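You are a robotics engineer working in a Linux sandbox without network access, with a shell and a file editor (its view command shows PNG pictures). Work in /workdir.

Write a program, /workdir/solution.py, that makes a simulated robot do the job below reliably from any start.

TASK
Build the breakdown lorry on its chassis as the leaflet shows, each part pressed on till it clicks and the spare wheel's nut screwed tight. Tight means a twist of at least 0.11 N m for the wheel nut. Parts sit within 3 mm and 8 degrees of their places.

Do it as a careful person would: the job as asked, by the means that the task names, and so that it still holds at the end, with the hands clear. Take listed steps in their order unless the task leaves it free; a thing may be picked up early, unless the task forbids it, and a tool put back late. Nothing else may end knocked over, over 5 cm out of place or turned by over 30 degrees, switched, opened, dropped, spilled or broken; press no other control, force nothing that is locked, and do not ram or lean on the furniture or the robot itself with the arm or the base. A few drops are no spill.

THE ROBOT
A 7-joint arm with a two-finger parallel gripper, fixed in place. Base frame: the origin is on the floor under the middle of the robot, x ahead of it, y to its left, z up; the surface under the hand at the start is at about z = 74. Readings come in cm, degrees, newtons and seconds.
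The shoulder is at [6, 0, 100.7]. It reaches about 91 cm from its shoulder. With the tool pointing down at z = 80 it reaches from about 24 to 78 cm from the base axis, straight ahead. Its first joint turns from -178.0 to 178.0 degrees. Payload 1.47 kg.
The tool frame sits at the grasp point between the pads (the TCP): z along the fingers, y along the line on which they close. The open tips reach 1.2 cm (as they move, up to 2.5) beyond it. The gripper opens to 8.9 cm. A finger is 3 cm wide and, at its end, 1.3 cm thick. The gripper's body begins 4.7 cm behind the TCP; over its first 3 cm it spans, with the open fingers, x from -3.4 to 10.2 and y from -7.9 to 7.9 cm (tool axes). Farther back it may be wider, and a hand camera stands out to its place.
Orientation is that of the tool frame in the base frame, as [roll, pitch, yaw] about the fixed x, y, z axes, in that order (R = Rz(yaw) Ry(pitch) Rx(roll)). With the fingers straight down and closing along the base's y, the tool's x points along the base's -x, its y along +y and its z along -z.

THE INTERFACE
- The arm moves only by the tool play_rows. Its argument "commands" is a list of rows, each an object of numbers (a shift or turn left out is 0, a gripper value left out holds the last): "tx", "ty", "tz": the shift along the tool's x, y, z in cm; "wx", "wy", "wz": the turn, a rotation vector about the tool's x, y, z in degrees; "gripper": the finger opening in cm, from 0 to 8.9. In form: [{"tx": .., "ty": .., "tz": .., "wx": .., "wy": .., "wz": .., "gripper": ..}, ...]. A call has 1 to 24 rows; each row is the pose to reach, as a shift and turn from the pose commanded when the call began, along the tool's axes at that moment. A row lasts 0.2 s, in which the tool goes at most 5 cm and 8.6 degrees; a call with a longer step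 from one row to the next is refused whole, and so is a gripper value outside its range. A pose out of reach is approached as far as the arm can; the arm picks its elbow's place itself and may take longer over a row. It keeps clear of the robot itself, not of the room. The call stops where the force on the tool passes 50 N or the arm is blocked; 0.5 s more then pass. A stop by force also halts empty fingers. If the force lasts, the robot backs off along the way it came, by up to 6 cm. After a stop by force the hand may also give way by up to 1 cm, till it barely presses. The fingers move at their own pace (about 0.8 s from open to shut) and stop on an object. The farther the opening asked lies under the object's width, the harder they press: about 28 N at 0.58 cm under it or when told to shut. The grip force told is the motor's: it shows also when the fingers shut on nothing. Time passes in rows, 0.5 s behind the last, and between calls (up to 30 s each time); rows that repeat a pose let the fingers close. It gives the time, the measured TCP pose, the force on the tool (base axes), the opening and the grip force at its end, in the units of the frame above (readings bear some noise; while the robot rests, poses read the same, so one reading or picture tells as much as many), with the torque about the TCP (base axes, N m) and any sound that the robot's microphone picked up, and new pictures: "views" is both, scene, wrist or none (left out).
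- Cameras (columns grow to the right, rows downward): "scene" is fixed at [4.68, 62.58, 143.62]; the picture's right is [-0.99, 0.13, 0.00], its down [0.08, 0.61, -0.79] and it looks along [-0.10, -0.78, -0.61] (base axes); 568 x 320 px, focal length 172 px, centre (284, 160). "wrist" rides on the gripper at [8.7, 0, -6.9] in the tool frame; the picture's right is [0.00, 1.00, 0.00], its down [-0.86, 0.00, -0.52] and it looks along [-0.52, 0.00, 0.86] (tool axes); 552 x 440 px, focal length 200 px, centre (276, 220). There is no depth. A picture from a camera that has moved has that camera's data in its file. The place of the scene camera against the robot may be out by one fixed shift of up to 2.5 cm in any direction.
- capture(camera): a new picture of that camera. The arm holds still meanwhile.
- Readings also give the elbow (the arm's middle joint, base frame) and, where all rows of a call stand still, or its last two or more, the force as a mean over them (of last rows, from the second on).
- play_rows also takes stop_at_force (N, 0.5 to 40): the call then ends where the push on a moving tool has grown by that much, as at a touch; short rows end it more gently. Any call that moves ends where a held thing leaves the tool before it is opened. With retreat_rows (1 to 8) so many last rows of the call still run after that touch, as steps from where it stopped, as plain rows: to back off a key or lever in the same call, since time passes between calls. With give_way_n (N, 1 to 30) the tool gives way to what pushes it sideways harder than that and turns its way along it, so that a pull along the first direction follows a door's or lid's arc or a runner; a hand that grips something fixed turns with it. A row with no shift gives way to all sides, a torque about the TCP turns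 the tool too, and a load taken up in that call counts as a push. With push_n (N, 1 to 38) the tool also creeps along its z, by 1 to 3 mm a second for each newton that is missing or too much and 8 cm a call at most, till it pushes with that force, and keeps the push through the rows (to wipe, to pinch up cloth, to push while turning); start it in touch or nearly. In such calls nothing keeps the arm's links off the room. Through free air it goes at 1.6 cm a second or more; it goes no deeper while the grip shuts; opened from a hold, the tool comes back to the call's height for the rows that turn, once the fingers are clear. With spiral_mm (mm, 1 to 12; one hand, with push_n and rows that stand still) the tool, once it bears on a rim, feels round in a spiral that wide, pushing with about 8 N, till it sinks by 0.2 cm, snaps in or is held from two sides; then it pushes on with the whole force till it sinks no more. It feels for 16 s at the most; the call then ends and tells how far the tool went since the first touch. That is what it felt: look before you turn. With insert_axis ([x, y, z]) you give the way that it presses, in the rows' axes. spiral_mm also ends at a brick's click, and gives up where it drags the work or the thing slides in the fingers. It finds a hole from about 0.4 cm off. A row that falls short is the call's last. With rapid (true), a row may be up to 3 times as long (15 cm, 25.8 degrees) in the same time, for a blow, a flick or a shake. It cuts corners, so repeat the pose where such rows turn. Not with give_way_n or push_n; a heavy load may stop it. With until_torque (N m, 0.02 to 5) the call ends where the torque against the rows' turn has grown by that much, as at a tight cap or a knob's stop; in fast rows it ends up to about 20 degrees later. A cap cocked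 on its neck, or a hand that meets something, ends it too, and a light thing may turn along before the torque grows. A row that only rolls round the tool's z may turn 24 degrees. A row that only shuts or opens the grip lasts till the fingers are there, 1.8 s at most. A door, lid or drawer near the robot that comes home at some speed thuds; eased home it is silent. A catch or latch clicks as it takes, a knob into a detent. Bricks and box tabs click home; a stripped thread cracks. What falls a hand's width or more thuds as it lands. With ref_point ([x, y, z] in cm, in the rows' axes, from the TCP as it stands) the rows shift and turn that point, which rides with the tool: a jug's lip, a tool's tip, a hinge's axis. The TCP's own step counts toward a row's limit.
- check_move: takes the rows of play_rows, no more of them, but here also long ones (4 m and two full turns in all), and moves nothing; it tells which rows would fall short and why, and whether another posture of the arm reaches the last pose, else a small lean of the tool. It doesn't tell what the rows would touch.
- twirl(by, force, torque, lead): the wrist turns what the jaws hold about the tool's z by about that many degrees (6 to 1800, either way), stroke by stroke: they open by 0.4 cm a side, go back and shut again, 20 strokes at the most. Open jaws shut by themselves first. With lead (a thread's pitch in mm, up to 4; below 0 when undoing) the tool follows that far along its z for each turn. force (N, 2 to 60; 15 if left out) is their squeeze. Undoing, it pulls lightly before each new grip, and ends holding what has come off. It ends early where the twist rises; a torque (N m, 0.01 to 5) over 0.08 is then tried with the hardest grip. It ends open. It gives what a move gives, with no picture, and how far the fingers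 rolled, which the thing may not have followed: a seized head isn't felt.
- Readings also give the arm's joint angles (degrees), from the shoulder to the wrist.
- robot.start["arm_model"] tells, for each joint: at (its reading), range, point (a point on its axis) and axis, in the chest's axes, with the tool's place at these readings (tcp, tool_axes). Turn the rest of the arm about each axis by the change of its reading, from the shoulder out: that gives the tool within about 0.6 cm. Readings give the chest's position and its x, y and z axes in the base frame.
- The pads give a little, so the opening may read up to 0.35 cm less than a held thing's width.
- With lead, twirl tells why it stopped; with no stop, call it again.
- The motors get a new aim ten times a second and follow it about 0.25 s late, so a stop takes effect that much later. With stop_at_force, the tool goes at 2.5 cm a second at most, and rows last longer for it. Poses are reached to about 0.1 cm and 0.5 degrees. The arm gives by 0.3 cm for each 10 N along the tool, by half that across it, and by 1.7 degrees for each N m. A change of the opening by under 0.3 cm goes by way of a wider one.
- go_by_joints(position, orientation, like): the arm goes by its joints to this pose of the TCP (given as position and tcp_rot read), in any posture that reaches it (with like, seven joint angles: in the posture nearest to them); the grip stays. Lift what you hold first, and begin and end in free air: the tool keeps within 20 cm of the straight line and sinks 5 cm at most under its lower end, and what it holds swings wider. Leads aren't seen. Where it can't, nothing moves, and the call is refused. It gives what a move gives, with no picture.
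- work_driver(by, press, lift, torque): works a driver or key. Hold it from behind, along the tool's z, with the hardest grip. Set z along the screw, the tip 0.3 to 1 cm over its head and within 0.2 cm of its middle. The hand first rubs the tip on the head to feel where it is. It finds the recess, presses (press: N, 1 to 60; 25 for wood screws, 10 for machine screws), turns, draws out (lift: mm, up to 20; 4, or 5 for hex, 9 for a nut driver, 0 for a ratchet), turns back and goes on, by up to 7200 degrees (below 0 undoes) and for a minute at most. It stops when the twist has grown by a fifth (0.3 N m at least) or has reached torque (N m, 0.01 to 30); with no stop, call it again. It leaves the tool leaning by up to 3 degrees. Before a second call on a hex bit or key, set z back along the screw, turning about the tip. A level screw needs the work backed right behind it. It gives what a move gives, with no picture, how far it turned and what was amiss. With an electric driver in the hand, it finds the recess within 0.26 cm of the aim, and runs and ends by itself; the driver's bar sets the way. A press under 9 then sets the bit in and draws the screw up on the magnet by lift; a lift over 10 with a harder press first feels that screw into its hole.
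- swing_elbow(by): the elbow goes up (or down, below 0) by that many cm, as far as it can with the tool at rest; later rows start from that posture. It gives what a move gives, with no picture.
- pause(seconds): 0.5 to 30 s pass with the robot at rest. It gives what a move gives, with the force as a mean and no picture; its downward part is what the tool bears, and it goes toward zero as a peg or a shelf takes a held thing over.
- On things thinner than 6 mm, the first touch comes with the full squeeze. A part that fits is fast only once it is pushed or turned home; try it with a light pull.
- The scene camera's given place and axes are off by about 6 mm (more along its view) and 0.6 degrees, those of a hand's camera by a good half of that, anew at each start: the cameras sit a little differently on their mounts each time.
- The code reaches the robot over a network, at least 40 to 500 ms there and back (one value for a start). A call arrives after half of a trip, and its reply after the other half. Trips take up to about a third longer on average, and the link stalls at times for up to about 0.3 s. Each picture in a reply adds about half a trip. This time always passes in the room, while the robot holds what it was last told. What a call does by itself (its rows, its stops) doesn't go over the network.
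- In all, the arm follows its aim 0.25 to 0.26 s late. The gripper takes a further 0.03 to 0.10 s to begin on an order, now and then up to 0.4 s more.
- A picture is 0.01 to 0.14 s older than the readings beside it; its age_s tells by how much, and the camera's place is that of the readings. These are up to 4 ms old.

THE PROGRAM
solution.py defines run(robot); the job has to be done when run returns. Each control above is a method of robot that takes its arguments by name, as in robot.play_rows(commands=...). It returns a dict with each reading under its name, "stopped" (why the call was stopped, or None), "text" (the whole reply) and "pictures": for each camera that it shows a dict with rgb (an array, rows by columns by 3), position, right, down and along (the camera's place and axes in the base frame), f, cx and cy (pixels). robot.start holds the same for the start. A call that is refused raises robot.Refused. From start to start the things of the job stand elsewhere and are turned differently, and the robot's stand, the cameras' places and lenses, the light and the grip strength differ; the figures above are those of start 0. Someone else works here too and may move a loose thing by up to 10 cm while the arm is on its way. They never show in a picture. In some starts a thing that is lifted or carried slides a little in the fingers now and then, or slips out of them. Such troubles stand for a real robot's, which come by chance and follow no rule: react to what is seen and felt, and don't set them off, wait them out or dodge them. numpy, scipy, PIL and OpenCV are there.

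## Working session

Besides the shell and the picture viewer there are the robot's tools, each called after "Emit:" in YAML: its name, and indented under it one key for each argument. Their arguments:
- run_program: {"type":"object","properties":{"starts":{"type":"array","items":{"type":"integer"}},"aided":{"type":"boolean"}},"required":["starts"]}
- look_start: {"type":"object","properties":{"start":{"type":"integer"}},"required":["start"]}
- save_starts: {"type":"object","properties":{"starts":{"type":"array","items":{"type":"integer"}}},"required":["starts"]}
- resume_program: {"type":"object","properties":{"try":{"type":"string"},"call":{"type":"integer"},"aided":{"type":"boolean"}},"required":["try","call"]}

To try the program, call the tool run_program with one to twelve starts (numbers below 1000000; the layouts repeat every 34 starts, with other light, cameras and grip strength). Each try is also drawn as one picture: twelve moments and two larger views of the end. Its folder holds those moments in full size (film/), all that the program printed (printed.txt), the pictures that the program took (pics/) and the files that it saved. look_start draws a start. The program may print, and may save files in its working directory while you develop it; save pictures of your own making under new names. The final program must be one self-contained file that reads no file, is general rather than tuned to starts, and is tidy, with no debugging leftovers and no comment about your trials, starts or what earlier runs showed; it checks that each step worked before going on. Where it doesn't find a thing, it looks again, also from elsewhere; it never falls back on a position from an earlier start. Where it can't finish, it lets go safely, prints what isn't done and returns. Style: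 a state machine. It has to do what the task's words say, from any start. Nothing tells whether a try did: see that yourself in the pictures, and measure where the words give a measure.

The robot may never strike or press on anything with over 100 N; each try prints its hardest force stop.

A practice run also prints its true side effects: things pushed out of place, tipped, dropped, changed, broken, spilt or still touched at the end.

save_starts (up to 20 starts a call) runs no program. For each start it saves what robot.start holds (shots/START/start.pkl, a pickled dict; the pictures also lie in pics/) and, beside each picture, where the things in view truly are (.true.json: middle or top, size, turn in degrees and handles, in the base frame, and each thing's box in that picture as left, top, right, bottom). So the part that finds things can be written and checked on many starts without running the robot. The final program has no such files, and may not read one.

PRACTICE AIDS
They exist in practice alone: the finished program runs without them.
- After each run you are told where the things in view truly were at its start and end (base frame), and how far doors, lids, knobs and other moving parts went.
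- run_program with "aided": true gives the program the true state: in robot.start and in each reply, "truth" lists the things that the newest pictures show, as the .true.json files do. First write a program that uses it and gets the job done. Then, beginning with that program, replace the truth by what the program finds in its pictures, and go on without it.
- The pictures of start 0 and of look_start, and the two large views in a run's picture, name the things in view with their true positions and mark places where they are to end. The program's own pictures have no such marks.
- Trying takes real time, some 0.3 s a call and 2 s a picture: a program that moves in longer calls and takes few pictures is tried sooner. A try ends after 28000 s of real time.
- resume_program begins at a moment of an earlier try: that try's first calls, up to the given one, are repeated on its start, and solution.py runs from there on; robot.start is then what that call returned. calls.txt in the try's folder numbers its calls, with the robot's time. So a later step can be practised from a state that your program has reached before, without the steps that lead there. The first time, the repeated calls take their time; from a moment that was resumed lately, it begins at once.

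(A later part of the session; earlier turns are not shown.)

```bash
cd /workdir; cat src/c_arm.py src/f_plan.py
```

```text
# ------------------------------------------------------------------- the arm

OPEN = 8.9
CAMERA_MOUNT = pose((8.66, 0, -6.95), rot((-24.42, -24.42, 87.62)))


def tip_reach(gap):
    """How far the fingertips stand out beyond the tool point; the fingers swing on 5.5 cm links."""
    return np.sqrt(5.5 ** 2 - (gap / 2 - 0.9) ** 2) - 3.0


def finger_solids(gap):
    tip, solids = tip_reach(gap), []
    for s in SIDES:
        outline = [(0.6, 1.0), (1.25, 1.4), (1.6, 3.9), (3.4, 5.6), (3.4, 9), (0.3, 9), (0.3, 3.9)]
        solids.append(("black", box(3.0, (s * gap / 2, s * (gap / 2 + 0.62)), (tip - 3.9, tip))))
        solids.append(("black", np.array([(a * (0.6 if back < 3 else 1.5), s * (gap / 2 + out), tip - back)
                                          for a in SIDES for out, back in outline])))
    return solids


def body_clearance(points):
    """The least distance of points (tool frame) from the gripper's body and the camera."""
    x, y, z = points.T
    return np.maximum.reduce([-3.5 - x, x - 10.4, np.abs(y) - 7.9, z + 4.7]).min()


def hand_clearance(points, shut, opened):
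    """The least distance of points (tool frame) from the hand, its fingers anywhere between two gaps."""
    if not len(points):
        return np.inf
    x, y, z = points[:, 0], np.abs(points[:, 1]), points[:, 2]
    back = tip_reach(shut) - z
    wedge = (y - opened / 2 - np.minimum(0.65 + 0.5 * np.maximum(back, 0), 3.5)) * 0.9
    finger = np.maximum.reduce([np.abs(x) - 1.5, shut / 2 - y, wedge, -back])
    return min(finger.min(), body_clearance(points) - 0.3)


def hand_corners(shut, opened):
    return np.vstack([box(3.0, opened + 1.3, (0, tip_reach(shut))), box((-3.5, 10.4), 15.8, (-12, -4.7))])


def hand_outline(gap):
    """Points a few cm apart that bound the fingertips, the gripper's body and the wrist."""
    grids = [((-1.5, 1.5), (-5, -1.7, 1.7, 5), [tip_reach(gap)]), ((-3.5, 1, 5.7, 10.4), (-7.9, -4, 0, 4, 7.9), (-4.7, -12)),
             ((-5, 0, 5), (-5, 0, 5), (-18, -25))]
    return np.array([point for grid in grids for point in itertools.product(*grid)])


class Blocked(Exception):
    """A move did not get where it should."""


class Dropped(Exception):
    """The held part has left the fingers."""


class Arm:
    """Kinematics and moves. Every move is reckoned from the measured pose."""

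    def __init__(self, robot):
        self.robot = robot
        model, chest = robot.start["arm_model"], np.array(robot.start["chest position"])
        self.rest, self.limits = np.array(model["at"]), np.array(model["range"]) + (5, -5)
        self.pivots, self.axes = model["point"] + chest, unit(np.array(model["axis"]))
        tool_axes = Rotation.from_matrix(np.array(model["tool_axes"]).T).as_matrix()
        self.rest_pose = pose(model["tcp"] + chest, tool_axes)
        self.shoulder, elbow, wrist = self.pivots[[1, 3, 5]]
        self.full_stretch = np.linalg.norm(elbow - self.shoulder) + np.linalg.norm(wrist - elbow)
        local = apply(inv(self.rest_pose), wrist)
        self.wrist_back, self.wrist_aside = -local[2], np.hypot(*local[:2])
        self.sounds = []
        self._read(robot.start)

    def _read(self, reply):
        self.reply = reply
        self.pose = pose(reply["position"], Rotation.from_euler("xyz", reply["tcp_rot"], degrees=True).as_matrix())
        self.gap, self.joints = reply["finger_gap"], np.array(reply["joint angles"])
        self.force = np.array(reply.get("mean force", reply["ft_force"]))
        if reply.get("heard"):
            self.sounds.append(str(reply["heard"]))
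        return reply

    def call(self, control, **arguments):
        try:
            reply = self._read(getattr(self.robot, control)(**arguments))
        except self.robot.Refused as refusal:
            raise Blocked(f"{control} was refused: {refusal}") from None
        if "left the tool" in reply["text"]:
            raise Dropped()
        return reply

    def forward(self, joints):
        """The tool's pose, and a point on each joint's axis and its direction."""
        chain, pivots, axes = np.eye(4), [], []
        for pivot, axis, angle in zip(self.pivots, self.axes, joints - self.rest):
            pivots.append(apply(chain, pivot))
            axes.append(chain[:3, :3] @ axis)
            turn = rot(axis * angle)
            chain = chain @ pose(pivot - turn @ pivot, turn)
        return chain @ self.rest_pose, np.array(pivots), np.array(axes)

    def wrist(self, tool):
        """Where the tool's axis passes the wrist, seen from the shoulder."""
        return tool[:3, 3] - self.wrist_back * tool[:3, 2] - self.shoulder

    def spare_reach(self, tool):
        """How much farther the arm could stretch; its wrist joint lies beside the tool's axis."""
        wrist, axis = self.wrist(tool), tool[:3, 2]
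        return self.full_stretch - np.linalg.norm(wrist - self.wrist_aside * unit(wrist - axis * (wrist @ axis)))

    def solve(self, target):
        """Joint angles for a pose with the elbow up, or None where it is out of comfortable reach."""
        wrist = self.wrist(target)
        if self.spare_reach(target) < 0.35 or np.hypot(*wrist[:2]) < 19:
            return None
        bearing = heading(wrist)
        level = aligning(target[:3, 2], -Z) @ target[:3, 0]
        joints = np.array([bearing, 10, 0, 100, 0, 70, np.clip(wrap(bearing - heading(level)), -170, 170)])
        ease = np.array([1, 1, 0.2, 1, 1, 1, 1])
        for _ in range(40):
            now, pivots, axes = self.forward(joints)
            error = np.r_[target[:3, 3] - now[:3, 3], 30 * np.radians(rotvec(target @ inv(now)))]
            if np.linalg.norm(error) < 0.03:
                return joints if joints[3] > 27 and joints[5] > 8 and abs(joints[2]) < 15 else None
            jacobian = np.c_[np.cross(axes, now[:3, 3] - pivots), 30 * axes].T * ease
            step = np.degrees(jacobian.T @ np.linalg.solve(jacobian @ jacobian.T + 4 * np.eye(6), error)) * ease
            joints = np.clip(joints + step / max(1, np.abs(step).max() / 25), *self.limits.T)
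        return None

    def within_reach(self, target):
        """The pose, drawn in towards the robot or pushed out as far as it takes to reach it."""
        outward = unit((target[:3, 3] - self.shoulder) * (1, 1, 0))
        way = -outward if np.hypot(*(target[:3, 3] - self.shoulder)[:2]) > 45 else outward
        for distance in np.arange(0, 24, 1.5):
            if self.solve(shifted(target, way * distance)) is not None:
                return shifted(target, way * distance)
        raise Blocked("out of reach")

    def play(self, path, gap=None, **options):
        """Plays the poses of a path as rows, in as many calls as it takes."""
        views = options.pop("views", "none")
        for first in range(0, len(path), 20):
            rows = []
            for target in path[first:first + 20]:
                local = inv(self.pose) @ target
                row = dict(zip(("tx", "ty", "tz", "wx", "wy", "wz"), np.r_[local[:3, 3], rotvec(local)].tolist()))
                rows.append(row if gap is None else {**row, "gripper": float(np.clip(gap, 0, OPEN))})
            last = first + 20 >= len(path)
            self.call("play_rows", commands=rows, views=views if last else "none", **options)
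            if self.reply["stopped"] or not last and apart(self.pose, path[first + 19])[0] > 1:
                break
        return self.reply

    @staticmethod
    def line(start, end, pace=3.5):
        distance, angle = apart(start, end)
        count = int(max(distance / pace, angle / 7.5)) + 1
        twist = np.r_[end[:3, 3] - start[:3, 3], rotvec(end @ inv(start))]
        return [nudged(start, twist * k / count) for k in range(1, count + 1)]

    def arc(self, start, end):
        """A path round the robot's base; the wrist turns the way that its joints allow."""
        joints, goal = self.joints, self.solve(end)
        if goal is None:
            raise Blocked("out of reach")
        a, b = start[:3, 3] - self.shoulder, end[:3, 3] - self.shoulder
        off_start = rotvec(start @ inv(self.forward(joints)[0]))
        dense = []
        for t in np.linspace(0, 1, 121)[1:]:
            radius = np.hypot(*a[:2]) * (1 - t) + np.hypot(*b[:2]) * t
            at = rot(Z * (heading(a) + t * wrap(heading(b) - heading(a)))) @ (radius, 0, a[2] * (1 - t) + b[2] * t)
            turn = rot(off_start * (1 - t)) @ self.forward(joints + t * (goal - joints))[0][:3, :3]
            dense.append(pose(self.shoulder + at, turn))
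        path = [start]
        for here, ahead in zip(dense, dense[1:]):
            distance, angle = apart(path[-1], ahead)
            if distance > 3.6 or angle > 7:
                path.append(here)
        return path[1:] + [end]

    def follow(self, path, gap=None, **options):
        """Plays a path to its end, or raises Blocked."""
        self.play(path + path[-1:], gap, **options)
        distance, angle = apart(self.pose, path[-1])
        if self.reply["stopped"] or distance > 0.8 or angle > 3:
            raise Blocked(self.reply["stopped"] or "the arm fell short")

    def move(self, target, gap=None, pace=3.5, **options):
        self.follow(self.line(self.pose, target, pace), gap, **options)

    def settle(self, target, tolerance=0.05):
        """Takes up the small error that is left after a move."""
        for _ in range(3):
            distance, angle = apart(self.pose, target)
            if distance < tolerance and angle < 0.35:
                break
            self.move(target, pace=1)

    def set_gap(self, gap, **options):
        self.play([self.pose] * 4, gap, **options)

    def unfold(self, target):
        """Goes by the joints into the plain elbow-up posture."""
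        target = self.within_reach(target)
        angles = Rotation.from_matrix(target[:3, :3]).as_euler("xyz", degrees=True)
        self.call("go_by_joints", position=target[:3, 3].tolist(), orientation=angles.tolist(),
                  like=self.solve(target).tolist())



# ------------------------------------------------------------ choosing grasps

SKEWS = sorted(itertools.product(range(-30, 31, 10), (0, -15, 15, -28, 28, -38, 38)), key=np.linalg.norm)[1:]


class Grasp:
    """A way to hold a part: the tool's pose in the part's frame and the width between the pads.

    The hand may come in askew, in another pose and round a wider span; the part then swivels as the fingers shut.
    """

    def __init__(self, tool, width, quality=0, entry=None, span=None):
        self.tool, self.width, self.quality = tool, width, quality
        self.entry, self.span = (tool, width) if entry is None else (entry, span)


def grasps_about(kind, axis, corners, angle):
    """Grasps that close along one axis of a part, the fingers turned by an angle about it."""
    y = np.eye(3)[axis]
    z = rot(y * angle) @ (-Z if axis < 2 else X)
    x = np.cross(y, z)
    low, high = corners.min(0), corners.max(0)
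    width, centre = high[axis] - low[axis], (low + high) / 2
    face = np.array(list(itertools.product(*[[centre[k]] if k == axis else np.arange(low[k] + 0.05, high[k], 0.1)
                                             for k in range(3)]))) - centre
    across, down = face @ x, face @ z
    own = (kind.shape.cloud - centre) @ np.c_[x, y, z]
    wide = own[np.abs(own[:, 1]) > width / 2 + 0.1]
    weight = (kind.shape.skin.mean(0) - centre) @ x
    sides = [0] if kind.round and angle == 0 and axis < 2 else np.arange(-2, 2.1, 0.4)
    for depth, side in itertools.product((0.7, 0.9, 1.1, 1.3, 1.6, 1.9, 2.3, 2.8), sides):
        tip = down.min() + depth
        touched = (np.abs(across - side) < 1.5) & (down < tip)
        if touched.sum() < 55 or tip > down.max() + 0.2:
            continue
        offset = np.array([side, 0, tip - tip_reach(width)])
        lever = abs(across[touched].mean() - weight)
        quality = min(touched.sum() / 100, 4) ** 0.5 - 0.3 * lever - 0.1 * abs(side) - 0.5 * (width > 7.5)
        for sign in SIDES:
            flip = np.array([sign, sign, 1])
            if body_clearance((own - offset) * flip) > 0.3 and hand_clearance((wide - offset) * flip, width, width + 1) > 0.2:
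                yield Grasp(pose(centre + np.c_[x, y, z] @ offset, np.c_[x, y, z] * flip), width, quality)


@cache
def grasps_of(kind, steepest=180):
    """All grasps of a part whose fingers lean no more than so much from its downward axis, the best first."""
    grasps = [grasp for axis, corners in kind.grips for angle in range(-170, 181, 10)
              if (abs(angle) if axis < 2 else 90) <= steepest for grasp in grasps_about(kind, axis, corners, angle)]
    return sorted(grasps, key=lambda grasp: -grasp.quality)


def lean(tool):
    return np.degrees(np.arccos(np.clip(-tool[2, 2], -1, 1)))


class Station:
    """A part in one pose among its surroundings; tells how well the hand fits there with a grasp."""

    def __init__(self, arm, bench, at, but=None, least=0.6):
        self.arm, self.bench, self.at, self.least = arm, bench, at, least
        self.points = bench.points_near(at[:3, 3], 20, but)
        self.postures = {}

    def clearance(self, tool, width, opened):
        corners = apply(tool, hand_corners(width, opened))
        if self.bench.by_leaflet(corners).any():
            return -1
        heights = corners[:, 2] - np.maximum(self.bench.floor(corners), self.bench.floor(tool[:3, 3]))
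        return min(heights.min(), hand_clearance(apply(inv(tool), self.points), width, opened))

    def strain(self, tool):
        """How awkward the arm's posture is, from 0 to 1; None where the tool or its way there is out of reach."""
        key = (*tool[:3, :2].round(1).ravel(), *(tool[:3, 3] // 1.5))
        if key not in self.postures:
            joints = [self.arm.solve(p) for p in (tool, shifted(tool, 7 * Z))]
            self.postures[key] = None if any(j is None for j in joints) else (joints[0][6] / 170) ** 4
        return self.postures[key]

    def merit(self, tool, width, span=None):
        """At most zero; None where the grasp cannot be used."""
        if span is None and abs(tool[2, 1]) > 0.35 or lean(tool) > 62 or self.arm.spare_reach(tool) < 0:
            return None
        room = self.clearance(tool, width, (span or width) + self.least)
        strain = self.strain(tool) if room > 0.14 else None
        return None if strain is None else -2 * max(0.45 - room, 0) - 0.2 * max(1 - room, 0) - 0.6 * strain

    def square(self, kind, tool, width):
        """The merit of coming in squarely, and that grasp; or None."""
        merit = self.merit(self.at @ tool, width)
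        return None if merit is None else (merit, Grasp(tool, width))

    def askew(self, kind, tool, width):
        """The merit of the least skew with which the hand fits, and that grasp; or None."""
        square, tip = self.at @ tool, tip_reach(width)
        pinch, level = apply(square, Z * (tip - 0.5)), unit(np.cross(square[:3, 1], Z))
        for roll, yaw in SKEWS:
            entry = pose(pinch, rot(Z * yaw) @ rot(level * roll)) @ pose(-pinch) @ square
            if self.arm.spare_reach(entry) < 0.4:
                continue
            own = apply(inv(entry) @ self.at, kind.shape.cloud)
            beside = own[np.abs(own[:, 0]) < 1.7]
            sides = beside[beside[:, 2] < tip - 0.45, 1]
            if len(sides) and min(sides.max(), -sides.min()) > 0.3 * width and body_clearance(own) > 0.3:
                span = max(2 * np.abs(beside[beside[:, 2] < tip + 0.2, 1]).max(), width)
                merit = self.merit(entry, width, span) if span < OPEN - 0.6 else None
                if merit is not None:
                    return merit - 0.03 * np.hypot(roll, yaw), Grasp(tool, width, 0, inv(self.at) @ entry, span)
        return None

    def opening(self, tool, width, most):
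        """The widest gap, up to so much more than the width, that leaves the fingers some room."""
        room = min(self.clearance(tool, width, width + self.least), 0.4) - 0.02
        roomy = [e for e in (0.6, 0.8, 1.0, 1.4, 1.8) if e <= most and self.clearance(tool, width, width + e) > room]
        return min(width + max(roomy + [0.5]), OPEN)


class Plan:
    """Take a part with a grasp to a goal: its place in the chassis' frame, or a pose from which it settles into a rest."""

    def __init__(self, grasp, goal, rest=None):
        self.grasp, self.goal, self.rest, self.final = grasp, goal, rest, rest is None


def plan_mounting(arm, bench, part, place, but):
    """The best grasp that serves both where the part lies and at its place on the lorry, or None."""
    pick, goal = Station(arm, bench, part.at, but), Station(arm, bench, bench.chassis @ place, but, least=0)
    best, top = None, -np.inf
    steepest = 0 if part.kind.round else 20
    least_turn = min(apart(part.at, goal.at @ twin)[1] for twin in part.kind.twins)
    for grasp in sorted(grasps_of(part.kind, steepest), key=lambda grasp: 0.04 * lean(grasp.tool) - grasp.quality):
        promise = grasp.quality - 0.04 * lean(grasp.tool)
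        if promise < top + 0.02:
            break
        picks = [(pick.merit(part.at @ twin @ grasp.tool, grasp.width), k) for k, twin in enumerate(part.kind.twins)]
        picks = [pair for pair in picks if pair[0] is not None]
        if not picks or promise + max(picks)[0] < top:
            continue
        for twin in part.kind.twins:
            at_goal = goal.merit(goal.at @ twin @ grasp.tool, grasp.width)
            for at_pick, k in picks if at_goal is not None else ():
                first = part.kind.twins[k]
                merit = promise + at_pick + at_goal - 0.002 * (apart(part.at @ first, goal.at @ twin)[1] - least_turn)
                if merit > top:
                    top, best = merit, Plan(Grasp(first @ grasp.tool, grasp.width, merit), place @ twin @ inv(first))
    return best


class Stance:
    """An attitude in which a part can be let go so that it settles into a rest, and the grasps that allow it."""

    def __init__(self, kind, rest, settled, axis, tilt):
        self.rest, self.settled, self.tilt = rest, settled, tilt
        self.at = self.tipped(kind, axis, tilt)
        self.usable = bare_table_grasps(kind, self.at) & (np.abs(grasp_table(kind)[0][:, axis, 1]) > 0.9)
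        heights = [apply(self.tipped(kind, axis, tilt * more), kind.shape.skin.mean(0))[2] for more in (1.4, 1.5)]
        self.usable &= heights[1] >= heights[0]

    def tipped(self, kind, axis, tilt):
        at = spin(self.settled[:3, axis], tilt) @ self.settled
        return shifted(at, -Z * apply(at, kind.shape.vertices)[:, 2].min())


@cache
def grasp_table(kind):
    """Of all a part's grasps: the tool's axes, the hand's corners and the quality."""
    grasps = grasps_of(kind)
    corners = [apply(grasp.tool, hand_corners(grasp.width, grasp.width + 0.6)) for grasp in grasps]
    return np.array([g.tool[:3, :3] for g in grasps]), np.array(corners), np.array([g.quality for g in grasps])


def bare_table_grasps(kind, at):
    axes, corners, _ = grasp_table(kind)
    up = at[2, :3]
    room = (corners @ up).min(1) - (kind.shape.vertices @ up).min()
    return (room > 0.22) & (axes[:, :, 2] @ up < -np.cos(np.radians(62))) & (np.abs(axes[:, :, 1] @ up) < 0.35)


@cache
def stances_of(kind):
    """All stances of a part, and for each rest the number of moves that it takes to stand the part upright."""
    stances = [Stance(kind, index, rest @ twin, axis, tilt)
               for index, rest in enumerate(kind.rests) for twin in kind.twins[:None if index else 1]
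               for axis in range(3) if abs((rest @ twin)[2, axis]) < 0.2 for tilt in (0, -10, 10, -20, 20)]
    stances = [stance for stance in stances if stance.usable.any()]
    moves = [0] + [9] * (len(kind.rests) - 1)
    for _ in range(3):
        for start, end in itertools.product(stances, stances):
            if not start.tilt and moves[end.rest] + 1 < moves[start.rest] and (start.usable & end.usable).any():
                moves[start.rest] = moves[end.rest] + 1
    return stances, moves


def set_down_choices(kind, at):
    """(twin, grasp, stance, moves left): those that leave the fewest moves, and of them the safest, come first."""
    stances, moves = stances_of(kind)
    axes, _, quality = grasp_table(kind)
    choices = []
    for twin, stance in itertools.product(kind.twins, stances):
        index = np.flatnonzero(bare_table_grasps(kind, at @ twin) & stance.usable)
        upright = -axes[index, :, 2] @ ((at @ twin)[2, :3] + stance.at[2, :3])
        merit = quality[index] + 0.8 * upright - 0.015 * abs(stance.tilt) - 10 * moves[stance.rest]
        choices += [(m, twin, grasps_of(kind)[i], stance, moves[stance.rest]) for m, i in zip(merit, index)]
    return sorted(choices, key=lambda choice: -choice[0])


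def plan_set_down(arm, bench, part, place, askew=False):
    """A move to a free spot, from where the part is nearer to being mounted at its place; or None."""
    kind, pick = part.kind, Station(arm, bench, part.at, part)
    choices, tried = [], Counter()
    for merit, twin, grasp, stance, left in set_down_choices(kind, part.at):
        if len(choices) > 30 or choices and merit < max(choice[0] for choice in choices):
            break
        attitude = tuple((twin @ grasp.tool)[:3, :3].round(2).ravel())
        tried[attitude] += not stance.tilt
        if not askew or not stance.tilt and tried[attitude] < 5:
            way = (pick.askew if askew else pick.square)(kind, twin @ grasp.tool, grasp.width)
            choices += [(merit + way[0], twin, way[1], stance, left)] if way else []
    for _, twin, grasp, stance, left in sorted(choices, key=lambda choice: -choice[0])[:3]:
        landings = []
        for spot, yaw in itertools.product(bench.free_spots(part), range(0, 360, 30)):
            frame = pose(spot, rot(Z * yaw)) @ pose(apply(stance.settled, kind.shape.middle) * (-1, -1, 0))
            goal = frame @ stance.at @ inv(twin)
            merit = Station(arm, bench, goal, part).merit(goal @ grasp.tool, grasp.width)
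            if merit is not None:
                landings.append((merit - 0.002 * np.linalg.norm(spot - part.middle), goal, frame @ stance.settled @ inv(twin)))
        for _, goal, rest in sorted(landings, key=lambda landing: -landing[0])[:12]:
            if place is None or can_go_on(arm, bench, Part(kind, rest), part, place, left):
                return Plan(grasp, goal, rest)
    return None


def can_go_on(arm, bench, moved, part, place, left):
    if not left:
        return plan_mounting(arm, bench, moved, place, part) is not None
    pick = Station(arm, bench, moved.at, part)
    return any(pick.merit(moved.at @ twin @ grasp.tool, grasp.width) is not None
               for _, twin, grasp, _, after in set_down_choices(moved.kind, moved.at)[:200] if after < left)
```

```bash
cd /workdir; cat src/d_sight.py
```

```text
# ---------------------------------------------------- fitting shapes to pictures

GAMMA = 2.2


class Camera:
    """The wrist camera; its mount on the hand is refined by calibration."""

    def __init__(self):
        self.mount = CAMERA_MOUNT

    def aimed(self, point, yaw, distance, lean=0, row=-0.25):
        """The tool pose that shows a point from that distance; row is its slope below the optical axis."""
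        turn = facing_down(yaw) @ rot(Y * lean)
        return pose(point - turn @ apply(self.mount, distance * unit(np.array([0, row, 1]))), turn)


class View:
    """One wrist picture."""

    def __init__(self, camera, picture, tool, gap):
        self.camera, self.tool, self.gap, self.rgb = camera, tool, gap, picture["rgb"]
        self.f, self.centre = picture["f"], np.array([picture["cx"], picture["cy"]]) - 0.5
        self.log = np.log(cv2.GaussianBlur(self.rgb.astype(np.float32), (0, 0), 0.6) + 25)
        self.fingers = Shape(finger_solids(gap), 9)
        self.frame = np.zeros(self.rgb.shape[:2], np.uint8)
        self.frame[3:int(0.8 * len(self.frame)), 3:-3] = 1
        self.free = self.frame > cv2.dilate(self.cover([(self.fingers, tool)]), np.ones((7, 7)))

    @property
    def pose(self):
        return self.tool @ self.camera.mount

    @property
    def eye(self):
        return self.pose[:3, 3]

    @cached_property
    def paints(self):
        """How well each pixel matches each paint, taking the table for neutral."""
        r, g, b = np.moveaxis(self.log[::4, ::4], 2, 0)
        neutral = self.free[::4, ::4] & (r - b < 0.5) & (np.abs(g - (r + b) / 2 - 0.03) < 0.09) & (g > 4.5)
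        white = np.median(self.rgb[::4, ::4][neutral], axis=0) if neutral.sum() > 200 else np.array([190, 168, 138])
        r, g, b = np.moveaxis((np.exp(self.log) - 25) / white.astype(np.float32), 2, 0)
        light = np.maximum(np.maximum(r, g), b)
        chroma = (r - g + 1j * ((r + g) / 2 - b)) / (light + 0.08)
        maps = []
        for near, far, width, (dark, bright), worth in PAINTS.values():
            near, run = complex(*near), complex(*far) - complex(*near)
            place = (chroma - near) / run
            off = np.abs(place - np.clip(place.real, 0, 1)) * abs(run) / width
            maps.append(worth * np.exp(-off ** 2 / 2) * np.clip(np.minimum(light - dark, bright - light) * 4 + 0.7, 0, 1))
        maps = np.array(maps, np.float32)
        glare = self.rgb.min(2) > 225
        maps[:, glare] = np.maximum(maps[:, glare], 0.5)
        return maps

    @cached_property
    def bare(self):
        return self.paints[[COLOURS.index("tray"), COLOURS.index("table")]].max(0)

    @cached_property
    def grain(self):
        """The strength and doubled angle of the edges near each pixel, as a complex number."""
        gradient = (cv2.Sobel(self.log, -1, 1, 0) + 1j * cv2.Sobel(self.log, -1, 0, 1)) / 8
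        square, power = (gradient ** 2).sum(2), (np.abs(gradient) ** 2).sum(2)
        real, imaginary, power = (cv2.GaussianBlur(layer, (0, 0), 1.0) for layer in (square.real, square.imag, power))
        return (real + 1j * imaginary) / (power + 0.08 ** 2)

    def project(self, points):
        local = apply(inv(self.pose), points)
        return local[..., :2] / np.maximum(local[..., 2:], 0.5) * self.f + self.centre

    def cover(self, bodies):
        """The mask of the pixels that some (shape, pose) pairs cover."""
        mask = np.zeros_like(self.frame)
        for shape, at in bodies:
            for corners in shape.solids:
                cv2.fillConvexPoly(mask, cv2.convexHull(self.project(apply(at, corners)).round().astype(np.int32)), 1)
        return mask

    @staticmethod
    def pick(image, pixels):
        """The image's values at the nearest pixels."""
        column = np.clip(pixels[..., 0] + 0.5, 0, image.shape[1] - 1).astype(int)
        return image[np.clip(pixels[..., 1] + 0.5, 0, image.shape[0] - 1).astype(int), column]

    def shows(self, points, others=()):
        """Which points are in the picture and hidden neither by the hand nor by the other (shape, pose) pairs."""
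        pixels, local = self.project(points), apply(inv(self.tool), points)
        shown = self.pick(self.free, pixels)
        between_pads = ~shown & (self.pick(self.frame, pixels) > 0) & (local[:, 2] < tip_reach(self.gap) + 1)
        shown[between_pads] = ~self.fingers.hides(local[between_pads], self.camera.mount[:3, 3], -0.03)
        for shape, at in others:
            sight, centre = points[shown] - self.eye, apply(at, shape.middle) - self.eye
            near = np.flatnonzero(shown)[np.linalg.norm(np.cross(unit(sight), centre), axis=1) < shape.radius]
            shown[near] = ~shape.hides(apply(inv(at), points[near]), apply(inv(at), self.eye))
        return shown

    def contrast(self, pixels, normals, reach):
        """The relative and the linear change of light across short edges, at half-pixel steps up to reach either way."""
        steps = np.arange(-reach - 1, reach + 1.01, 0.5)[None, :, None, None]
        sideways = np.array([-1, 0, 1])[None, None, :, None] * (normals[:, ::-1] * (1, -1))[:, None, None]
        grid = (pixels[:, None, None] + steps * normals[:, None, None] + sideways).astype(np.float32)
        flat = grid.reshape(len(pixels), -1, 2)
        colours = cv2.remap(self.log, flat[..., 0], flat[..., 1], cv2.INTER_CUBIC, borderMode=cv2.BORDER_REPLICATE)
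        colours = colours.reshape(*grid.shape[:3], 3).mean(2)
        return [np.linalg.norm(scale[:, 2:] - scale[:, :-2], axis=2) for scale in (colours, np.exp(GAMMA * colours))]


def crowding(pixels, length):
    """How many edges run close together at each of their samples."""
    if not len(pixels):
        return 1
    column, row = (pixels - pixels.min(0) + 4).astype(int).T
    ink = np.zeros((row.max() + 5, column.max() + 5))
    np.add.at(ink, (row, column), length)
    return np.maximum(3.5 * cv2.GaussianBlur(ink, (0, 0), 1.4)[row, column], 1)


class Edges:
    """The edges of a shape that a view should show, each with the nearest edge found in the picture."""

    def __init__(self, view, shape, at, reach, others=()):
        index, outline = shape.edges_seen(apply(inv(at), view.eye))
        shown = view.shows(apply(at, shape.edge[index]), others)
        index, outline = index[shown], outline[shown]
        self.points = apply(at, shape.edge[index])
        pixels = view.project(self.points)
        along = view.project(self.points + 0.01 * shape.along[index] @ at[:3, :3].T) - pixels
        normals = unit(along)[:, ::-1] * (1, -1)
        length = np.minimum(np.linalg.norm(along, axis=1) * 100 * shape.length[index], 3)
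        self.size = length / crowding(pixels, length) * np.where(outline, 1, 0.6)
        local = apply(inv(view.pose), self.points)
        slope = np.c_[normals, -(normals * local[:, :2]).sum(1) / local[:, 2]] * view.f / local[:, 2:]
        self.slope = slope @ view.pose[:3, :3].T
        self.aligned = (view.pick(view.grain, pixels) * (normals @ (1, -1j)) ** 2)
        self.steps = np.arange(-reach, reach + 0.01, 0.5)
        self.contrast, linear = view.contrast(pixels, normals, reach) if len(index) else np.zeros((2, 0, len(self.steps) + 2))
        self._search(linear, self.contrast[:, 1:-1], self.steps, reach)

    def _search(self, linear, relative, steps, reach):
        """Blur leaves the peak of the linear change in place; the relative change tells how strong the edge is."""
        before, here, after = linear[:, :-2], linear[:, 1:-1], linear[:, 2:]
        merit = ((here >= before) & (here > after)) * np.sqrt(relative) * np.exp(-(steps / reach) ** 2)
        best = np.arange(len(merit)), merit.argmax(1)
        bend = np.minimum(before[best] - 2 * here[best] + after[best], -1e-6)
        self.offset = steps[best[1]] + np.clip(0.25 * (before[best] - after[best]) / bend, -0.5, 0.5)
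        self.strength = np.where(merit[best] > 0, relative[best], 0)

    def weights(self, scale):
        return self.size * np.clip(self.strength / 0.15 - 0.2, 0, 1) / (1 + (self.offset / scale) ** 2)

    def jacobian(self, origin):
        """Pixels moved per cm of shift and per degree of turn about the origin."""
        return np.c_[self.slope, np.radians(np.cross(self.points - origin, self.slope))]

    def merit(self, origin, twists):
        """For each twist of the shape, how much contrast its edges would lie on."""
        gain = self.size[:, None] * self.contrast / (self.contrast + 0.15)
        gain[:, [0, -1]] = gain.mean(1, keepdims=True)
        step = np.clip(np.rint(2 * (self.jacobian(origin) @ twists.T - self.steps[0])) + 1, 0, gain.shape[1] - 1)
        return np.take_along_axis(gain, step.astype(int), 1).sum(0)

    def support(self):
        """The length of edge that the picture confirms."""
        aligned = np.clip(self.aligned.real / (np.abs(self.aligned) + 1e-3) * 1.5 - 0.3, 0, 1)
        return self.size @ (aligned * np.clip(self.strength / 0.08 - 0.3, 0, 1) * np.exp(-(self.offset / 1.1) ** 2))


def stiffness(spread, axes=np.eye(3), lever=np.zeros(3)):
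    """A prior on twists, from its standard deviations along and about some axes at a lever from the origin."""
    frame = np.kron(np.eye(len(spread) // 3), axes.T)
    frame[:3, 3:6] = axes.T @ np.radians(np.cross(np.eye(3), lever)).T
    return frame.T @ np.diag(np.array(spread, float) ** -2) @ frame


def twist_from(anchor, at):
    return np.r_[at[:3, 3] - anchor[:3, 3], rotvec(at @ inv(anchor))]


def twist_grid(spans, count=9):
    return np.array(list(itertools.product(*[np.linspace(-span, span, count if span else 1) for span in spans])))


def snap_to(views, shape, at, twists, others=(), reach=12):
    """The best of many twists of a pose."""
    merit = sum(Edges(view, shape, at, reach, others).merit(at[:3, 3], twists) for view in views)
    return nudged(at, twists[merit.argmax()])


def confirmed(seen):
    return sum(edges.support() for edges in seen) / (sum(edges.size.sum() for edges in seen) + 10)


def fit(views, shape, start, prior, others=(), reaches=(4, 3, 2, 1.5, 1.5)):
    """The pose near start at which the shape's edges lie on those of the pictures, and the share confirmed."""
    at = start
    for reach in reaches:
        seen = [Edges(view, shape, at, reach, others) for view in views]
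        normal, pull = prior.copy(), -prior @ twist_from(start, at)
        for edges in seen:
            jacobian = edges.jacobian(at[:3, 3])
            weighted = jacobian.T * edges.weights(reach / 3)
            normal, pull = normal + weighted @ jacobian, pull + weighted @ edges.offset
        at = nudged(at, np.linalg.solve(normal, pull))
    return at, confirmed(seen)


def calibrate(views, lorry, chassis):
    """Fits the lorry and the camera's mount together. Returns the chassis' pose and the share confirmed."""
    camera, start, first_mount = views[0].camera, chassis, views[0].camera.mount
    alone = []
    for view in views:
        at = snap_to([view], lorry, chassis, twist_grid((1.2, 1.2, 0.9, 0, 0, 2.4)), reach=18)
        at = snap_to([view], lorry, at, twist_grid((0.4, 0.4, 0.4, 0, 0, 0.8), 7), reach=8)
        alone.append(fit([view], lorry, at, stiffness((1, 1, 1, 0.1, 0.1, 1)))[0])
    prior = stiffness((9, 9, 0.02, 0.01, 0.01, 9, 0.3, 0.3, 0.3, 0.1, 0.1, 0.1))
    for reach in (2, 3, 2, 2, 1.5, 1.5):
        seen = [Edges(view, lorry, at, reach) for view, at in zip(views, alone)]
        normal, pull = prior.copy(), -prior @ np.r_[twist_from(start, chassis), twist_from(first_mount, camera.mount)]
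        for view, edges, at in zip(views, seen, alone):
            by_chassis = edges.jacobian(chassis[:3, 3])
            jacobian = np.c_[by_chassis, -edges.jacobian(view.eye) @ np.kron(np.eye(2), view.tool[:3, :3])]
            weighted = jacobian.T * edges.weights(reach / 3)
            normal += weighted @ jacobian
            pull += weighted @ (edges.offset + by_chassis @ twist_from(chassis, at))
        step = np.linalg.solve(normal, pull)
        chassis, camera.mount = nudged(chassis, step[:6]), nudged(camera.mount, step[6:])
        alone = [chassis] * len(views)
    return chassis, confirmed(seen)


def patches(view, shape, at, others):
    """For the face samples that a view shows: their area in pixels, how well each has its paint, how bare each looks."""
    index = shape.skin_seen(apply(inv(at), view.eye))
    index = index[view.shows(apply(at, shape.skin[index]), others)]
    points = apply(at, shape.skin[index])
    sight, pixels = view.eye - points, view.project(points)
    facing = (unit(sight) * (shape.skin_normal[index] @ at[:3, :3].T)).sum(1)
    colours = view.pick(np.moveaxis(view.paints, 0, 2), pixels)
    return (facing * (0.3 * view.f) ** 2 / (sight ** 2).sum(1),
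            colours[range(len(index)), shape.skin_colour[index]], view.pick(view.bare, pixels))


def stands_out(views, shape, at, others):
    """How much of the band round a shape's outline is bare table or tray, or belongs to something known."""
    bare = []
    for view in views:
        outline = view.cover([(shape, at)])
        band = (cv2.dilate(outline, np.ones((9, 9))) > cv2.dilate(outline, np.ones((5, 5)))) & view.free
        bare.append(np.maximum(view.bare[band], 0.6 * view.cover(others)[band]))
    return np.concatenate(bare + [[0]]).mean()


def judge(views, shape, at, others=()):
    """How well the pictures bear out a shape at a pose: a score from 0 to 1, and the weight of the evidence."""
    seen = [Edges(view, shape, at, 1.5, others) for view in views]
    area, match, bare = np.hstack([patches(view, shape, at, others) for view in views])
    score = confirmed(seen) ** 0.6 * (area @ match / (area.sum() + 1e-6)) ** 0.4
    weight = sum(edges.support() - 0.4 * edges.size.sum() for edges in seen)
    return score, weight + 0.25 * area @ np.log((match + 0.2) / (np.maximum(bare, 0.3) + 0.2))


def likeness(view, clear, shape, turn, places):
    """A quick verdict on a shape in one attitude at many places: the sum of matches and the count of samples."""
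    directions, edges, runs, faces, paints = shape.aspects
    local = (view.pose[:3, :3].T @ turn).astype(np.float32)
    origins = apply(inv(view.pose), places).astype(np.float32)
    aspect = ((origins + local @ shape.middle) @ local @ directions.T).argmin(1)
    points = (np.concatenate([edges, faces], 1).astype(np.float32) @ local.T)[aspect] + origins[:, None]
    flat = points[..., :2] / np.maximum(points[..., 2:], 1)
    height, width = clear.shape
    column, row = np.moveaxis((flat * view.f + (view.centre + 0.5).astype(np.float32)).astype(np.int32), 2, 0)
    pixel = np.clip(row, 0, height - 1) * width + np.clip(column, 0, width - 1)
    count = edges.shape[1]
    run = (runs.astype(np.float32) @ local.T)[aspect]
    run = run[..., 0] + 1j * run[..., 1] - (flat[:, :count, 0] + 1j * flat[:, :count, 1]) * run[..., 2]
    on_edge = -(view.grain.take(pixel[:, :count]) * run.conj() ** 2).real / (np.abs(run) ** 2 + 1e-3)
    on_face = view.paints.take(paints[aspect] * height * width + pixel[:, count:])
    shown = clear.take(pixel)
    return (np.c_[on_edge, on_face] * shown).sum(1), shown.sum(1)


def likely_poses(sights, shape, attitudes, cells, count):
    """The best few poses of a shape over cells of a surface. A sight is a view, its clear pixels and its cells."""
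    poses, merits = [], []
    for attitude in attitudes:
        at = shifted(attitude, apply(attitude, shape.middle) * (-1, -1, 0))
        total, samples = np.zeros(len(cells)), np.full(len(cells), 12.0)
        for view, clear, mine in sights:
            matches, shown = likeness(view, clear, shape, at[:3, :3], cells[mine] + at[:3, 3])
            total[mine] += matches
            samples[mine] += shown
        poses.append(at)
        merits.append(total / samples)
    merits, found = np.array(merits), []
    turns = np.array(poses)[:, :3, :3]
    for _ in range(count):
        attitude, cell = np.unravel_index(merits.argmax(), merits.shape)
        found.append((merits[attitude, cell], shifted(poses[attitude], cells[cell])))
        alike = (turns * turns[attitude]).sum((1, 2)) > 1 + 2 * np.cos(np.radians(40))
        near = np.linalg.norm(cells - cells[cell], axis=1) < 0.5 * shape.radius + 0.5
        merits[np.ix_(alike, near)] = -1
        merits[:, near] -= 0.025
    return [at for merit, at in found if merit > max(0.3, found[0][0] - 0.25)]


class Hold:
    """How a part sits between the pads: its pose in the tool frame, and its edges as they looked when it was gripped."""

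    def __init__(self, view, shape, held):
        self.first = self.pose = held
        self.pivot = Z * (tip_reach(view.gap) - 0.6)
        at = view.tool @ held
        eye = apply(inv(at), view.eye)
        surface = apply(at, np.vstack([shape.skin[shape.skin_seen(eye)], shape.edge[shape.edges_seen(eye)[0]]]))
        mask = cv2.dilate(view.cover([(shape, at)]), np.ones((3, 3))) & view.frame & (np.abs(view.grain) > 0.3)
        pixels = np.argwhere(mask)[:, ::-1]
        depth = apply(inv(view.pose), surface[KDTree(view.project(surface)).query(pixels)[1]])[:, 2:]
        points = apply(view.pose, np.c_[(pixels - view.centre) / view.f, np.ones(len(pixels))] * depth)
        beside = [view.shows(points + s * 0.1 * view.tool[:3, 1]) for s in SIDES]
        chosen = np.flatnonzero(beside[0] & beside[1])
        chosen = chosen[::len(chosen) // 900 + 1]
        self.points, self.grain = apply(inv(view.tool), points[chosen]), view.pick(view.grain, pixels[chosen])

    def update(self, view):
        """Follows the part if it has slid down or swung between the pads. Returns how well it is recognised."""
        down = unit(-view.tool[2, :3] * (1, 0, 1))
        slides = np.array([a * down + b * X for a in np.arange(-0.3, 1.6, 0.06) for b in (0, -0.15, 0.15, -0.3, 0.3)])
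        motions, matches = [], []
        for swing in np.arange(-25, 26):
            turn = pose(self.pivot) @ spin(Y, swing) @ pose(-self.pivot)
            pixels = view.project(apply(view.tool, apply(turn, self.points) + slides[:, None]))
            match = (view.pick(view.grain, pixels) @ self.grain.conj()).real / ((np.abs(self.grain) ** 2).sum() + 1)
            cost = 0.004 * abs(swing) + 0.05 * np.linalg.norm(slides, axis=1) + 0.25 * np.abs(np.cross(slides, down)[:, 1])
            motions.append(shifted(turn, slides[(match - cost).argmax()]))
            matches.append((match - cost).max())
        now = view.pick(view.grain, view.project(apply(view.tool @ self.pose @ inv(self.first), self.points)))
        unmoved = (now @ self.grain.conj()).real / ((np.abs(self.grain) ** 2).sum() + 1)
        if max(matches) > unmoved + 0.04:
            self.pose = motions[np.argmax(matches)] @ self.first
        return max(*matches, unmoved)
```

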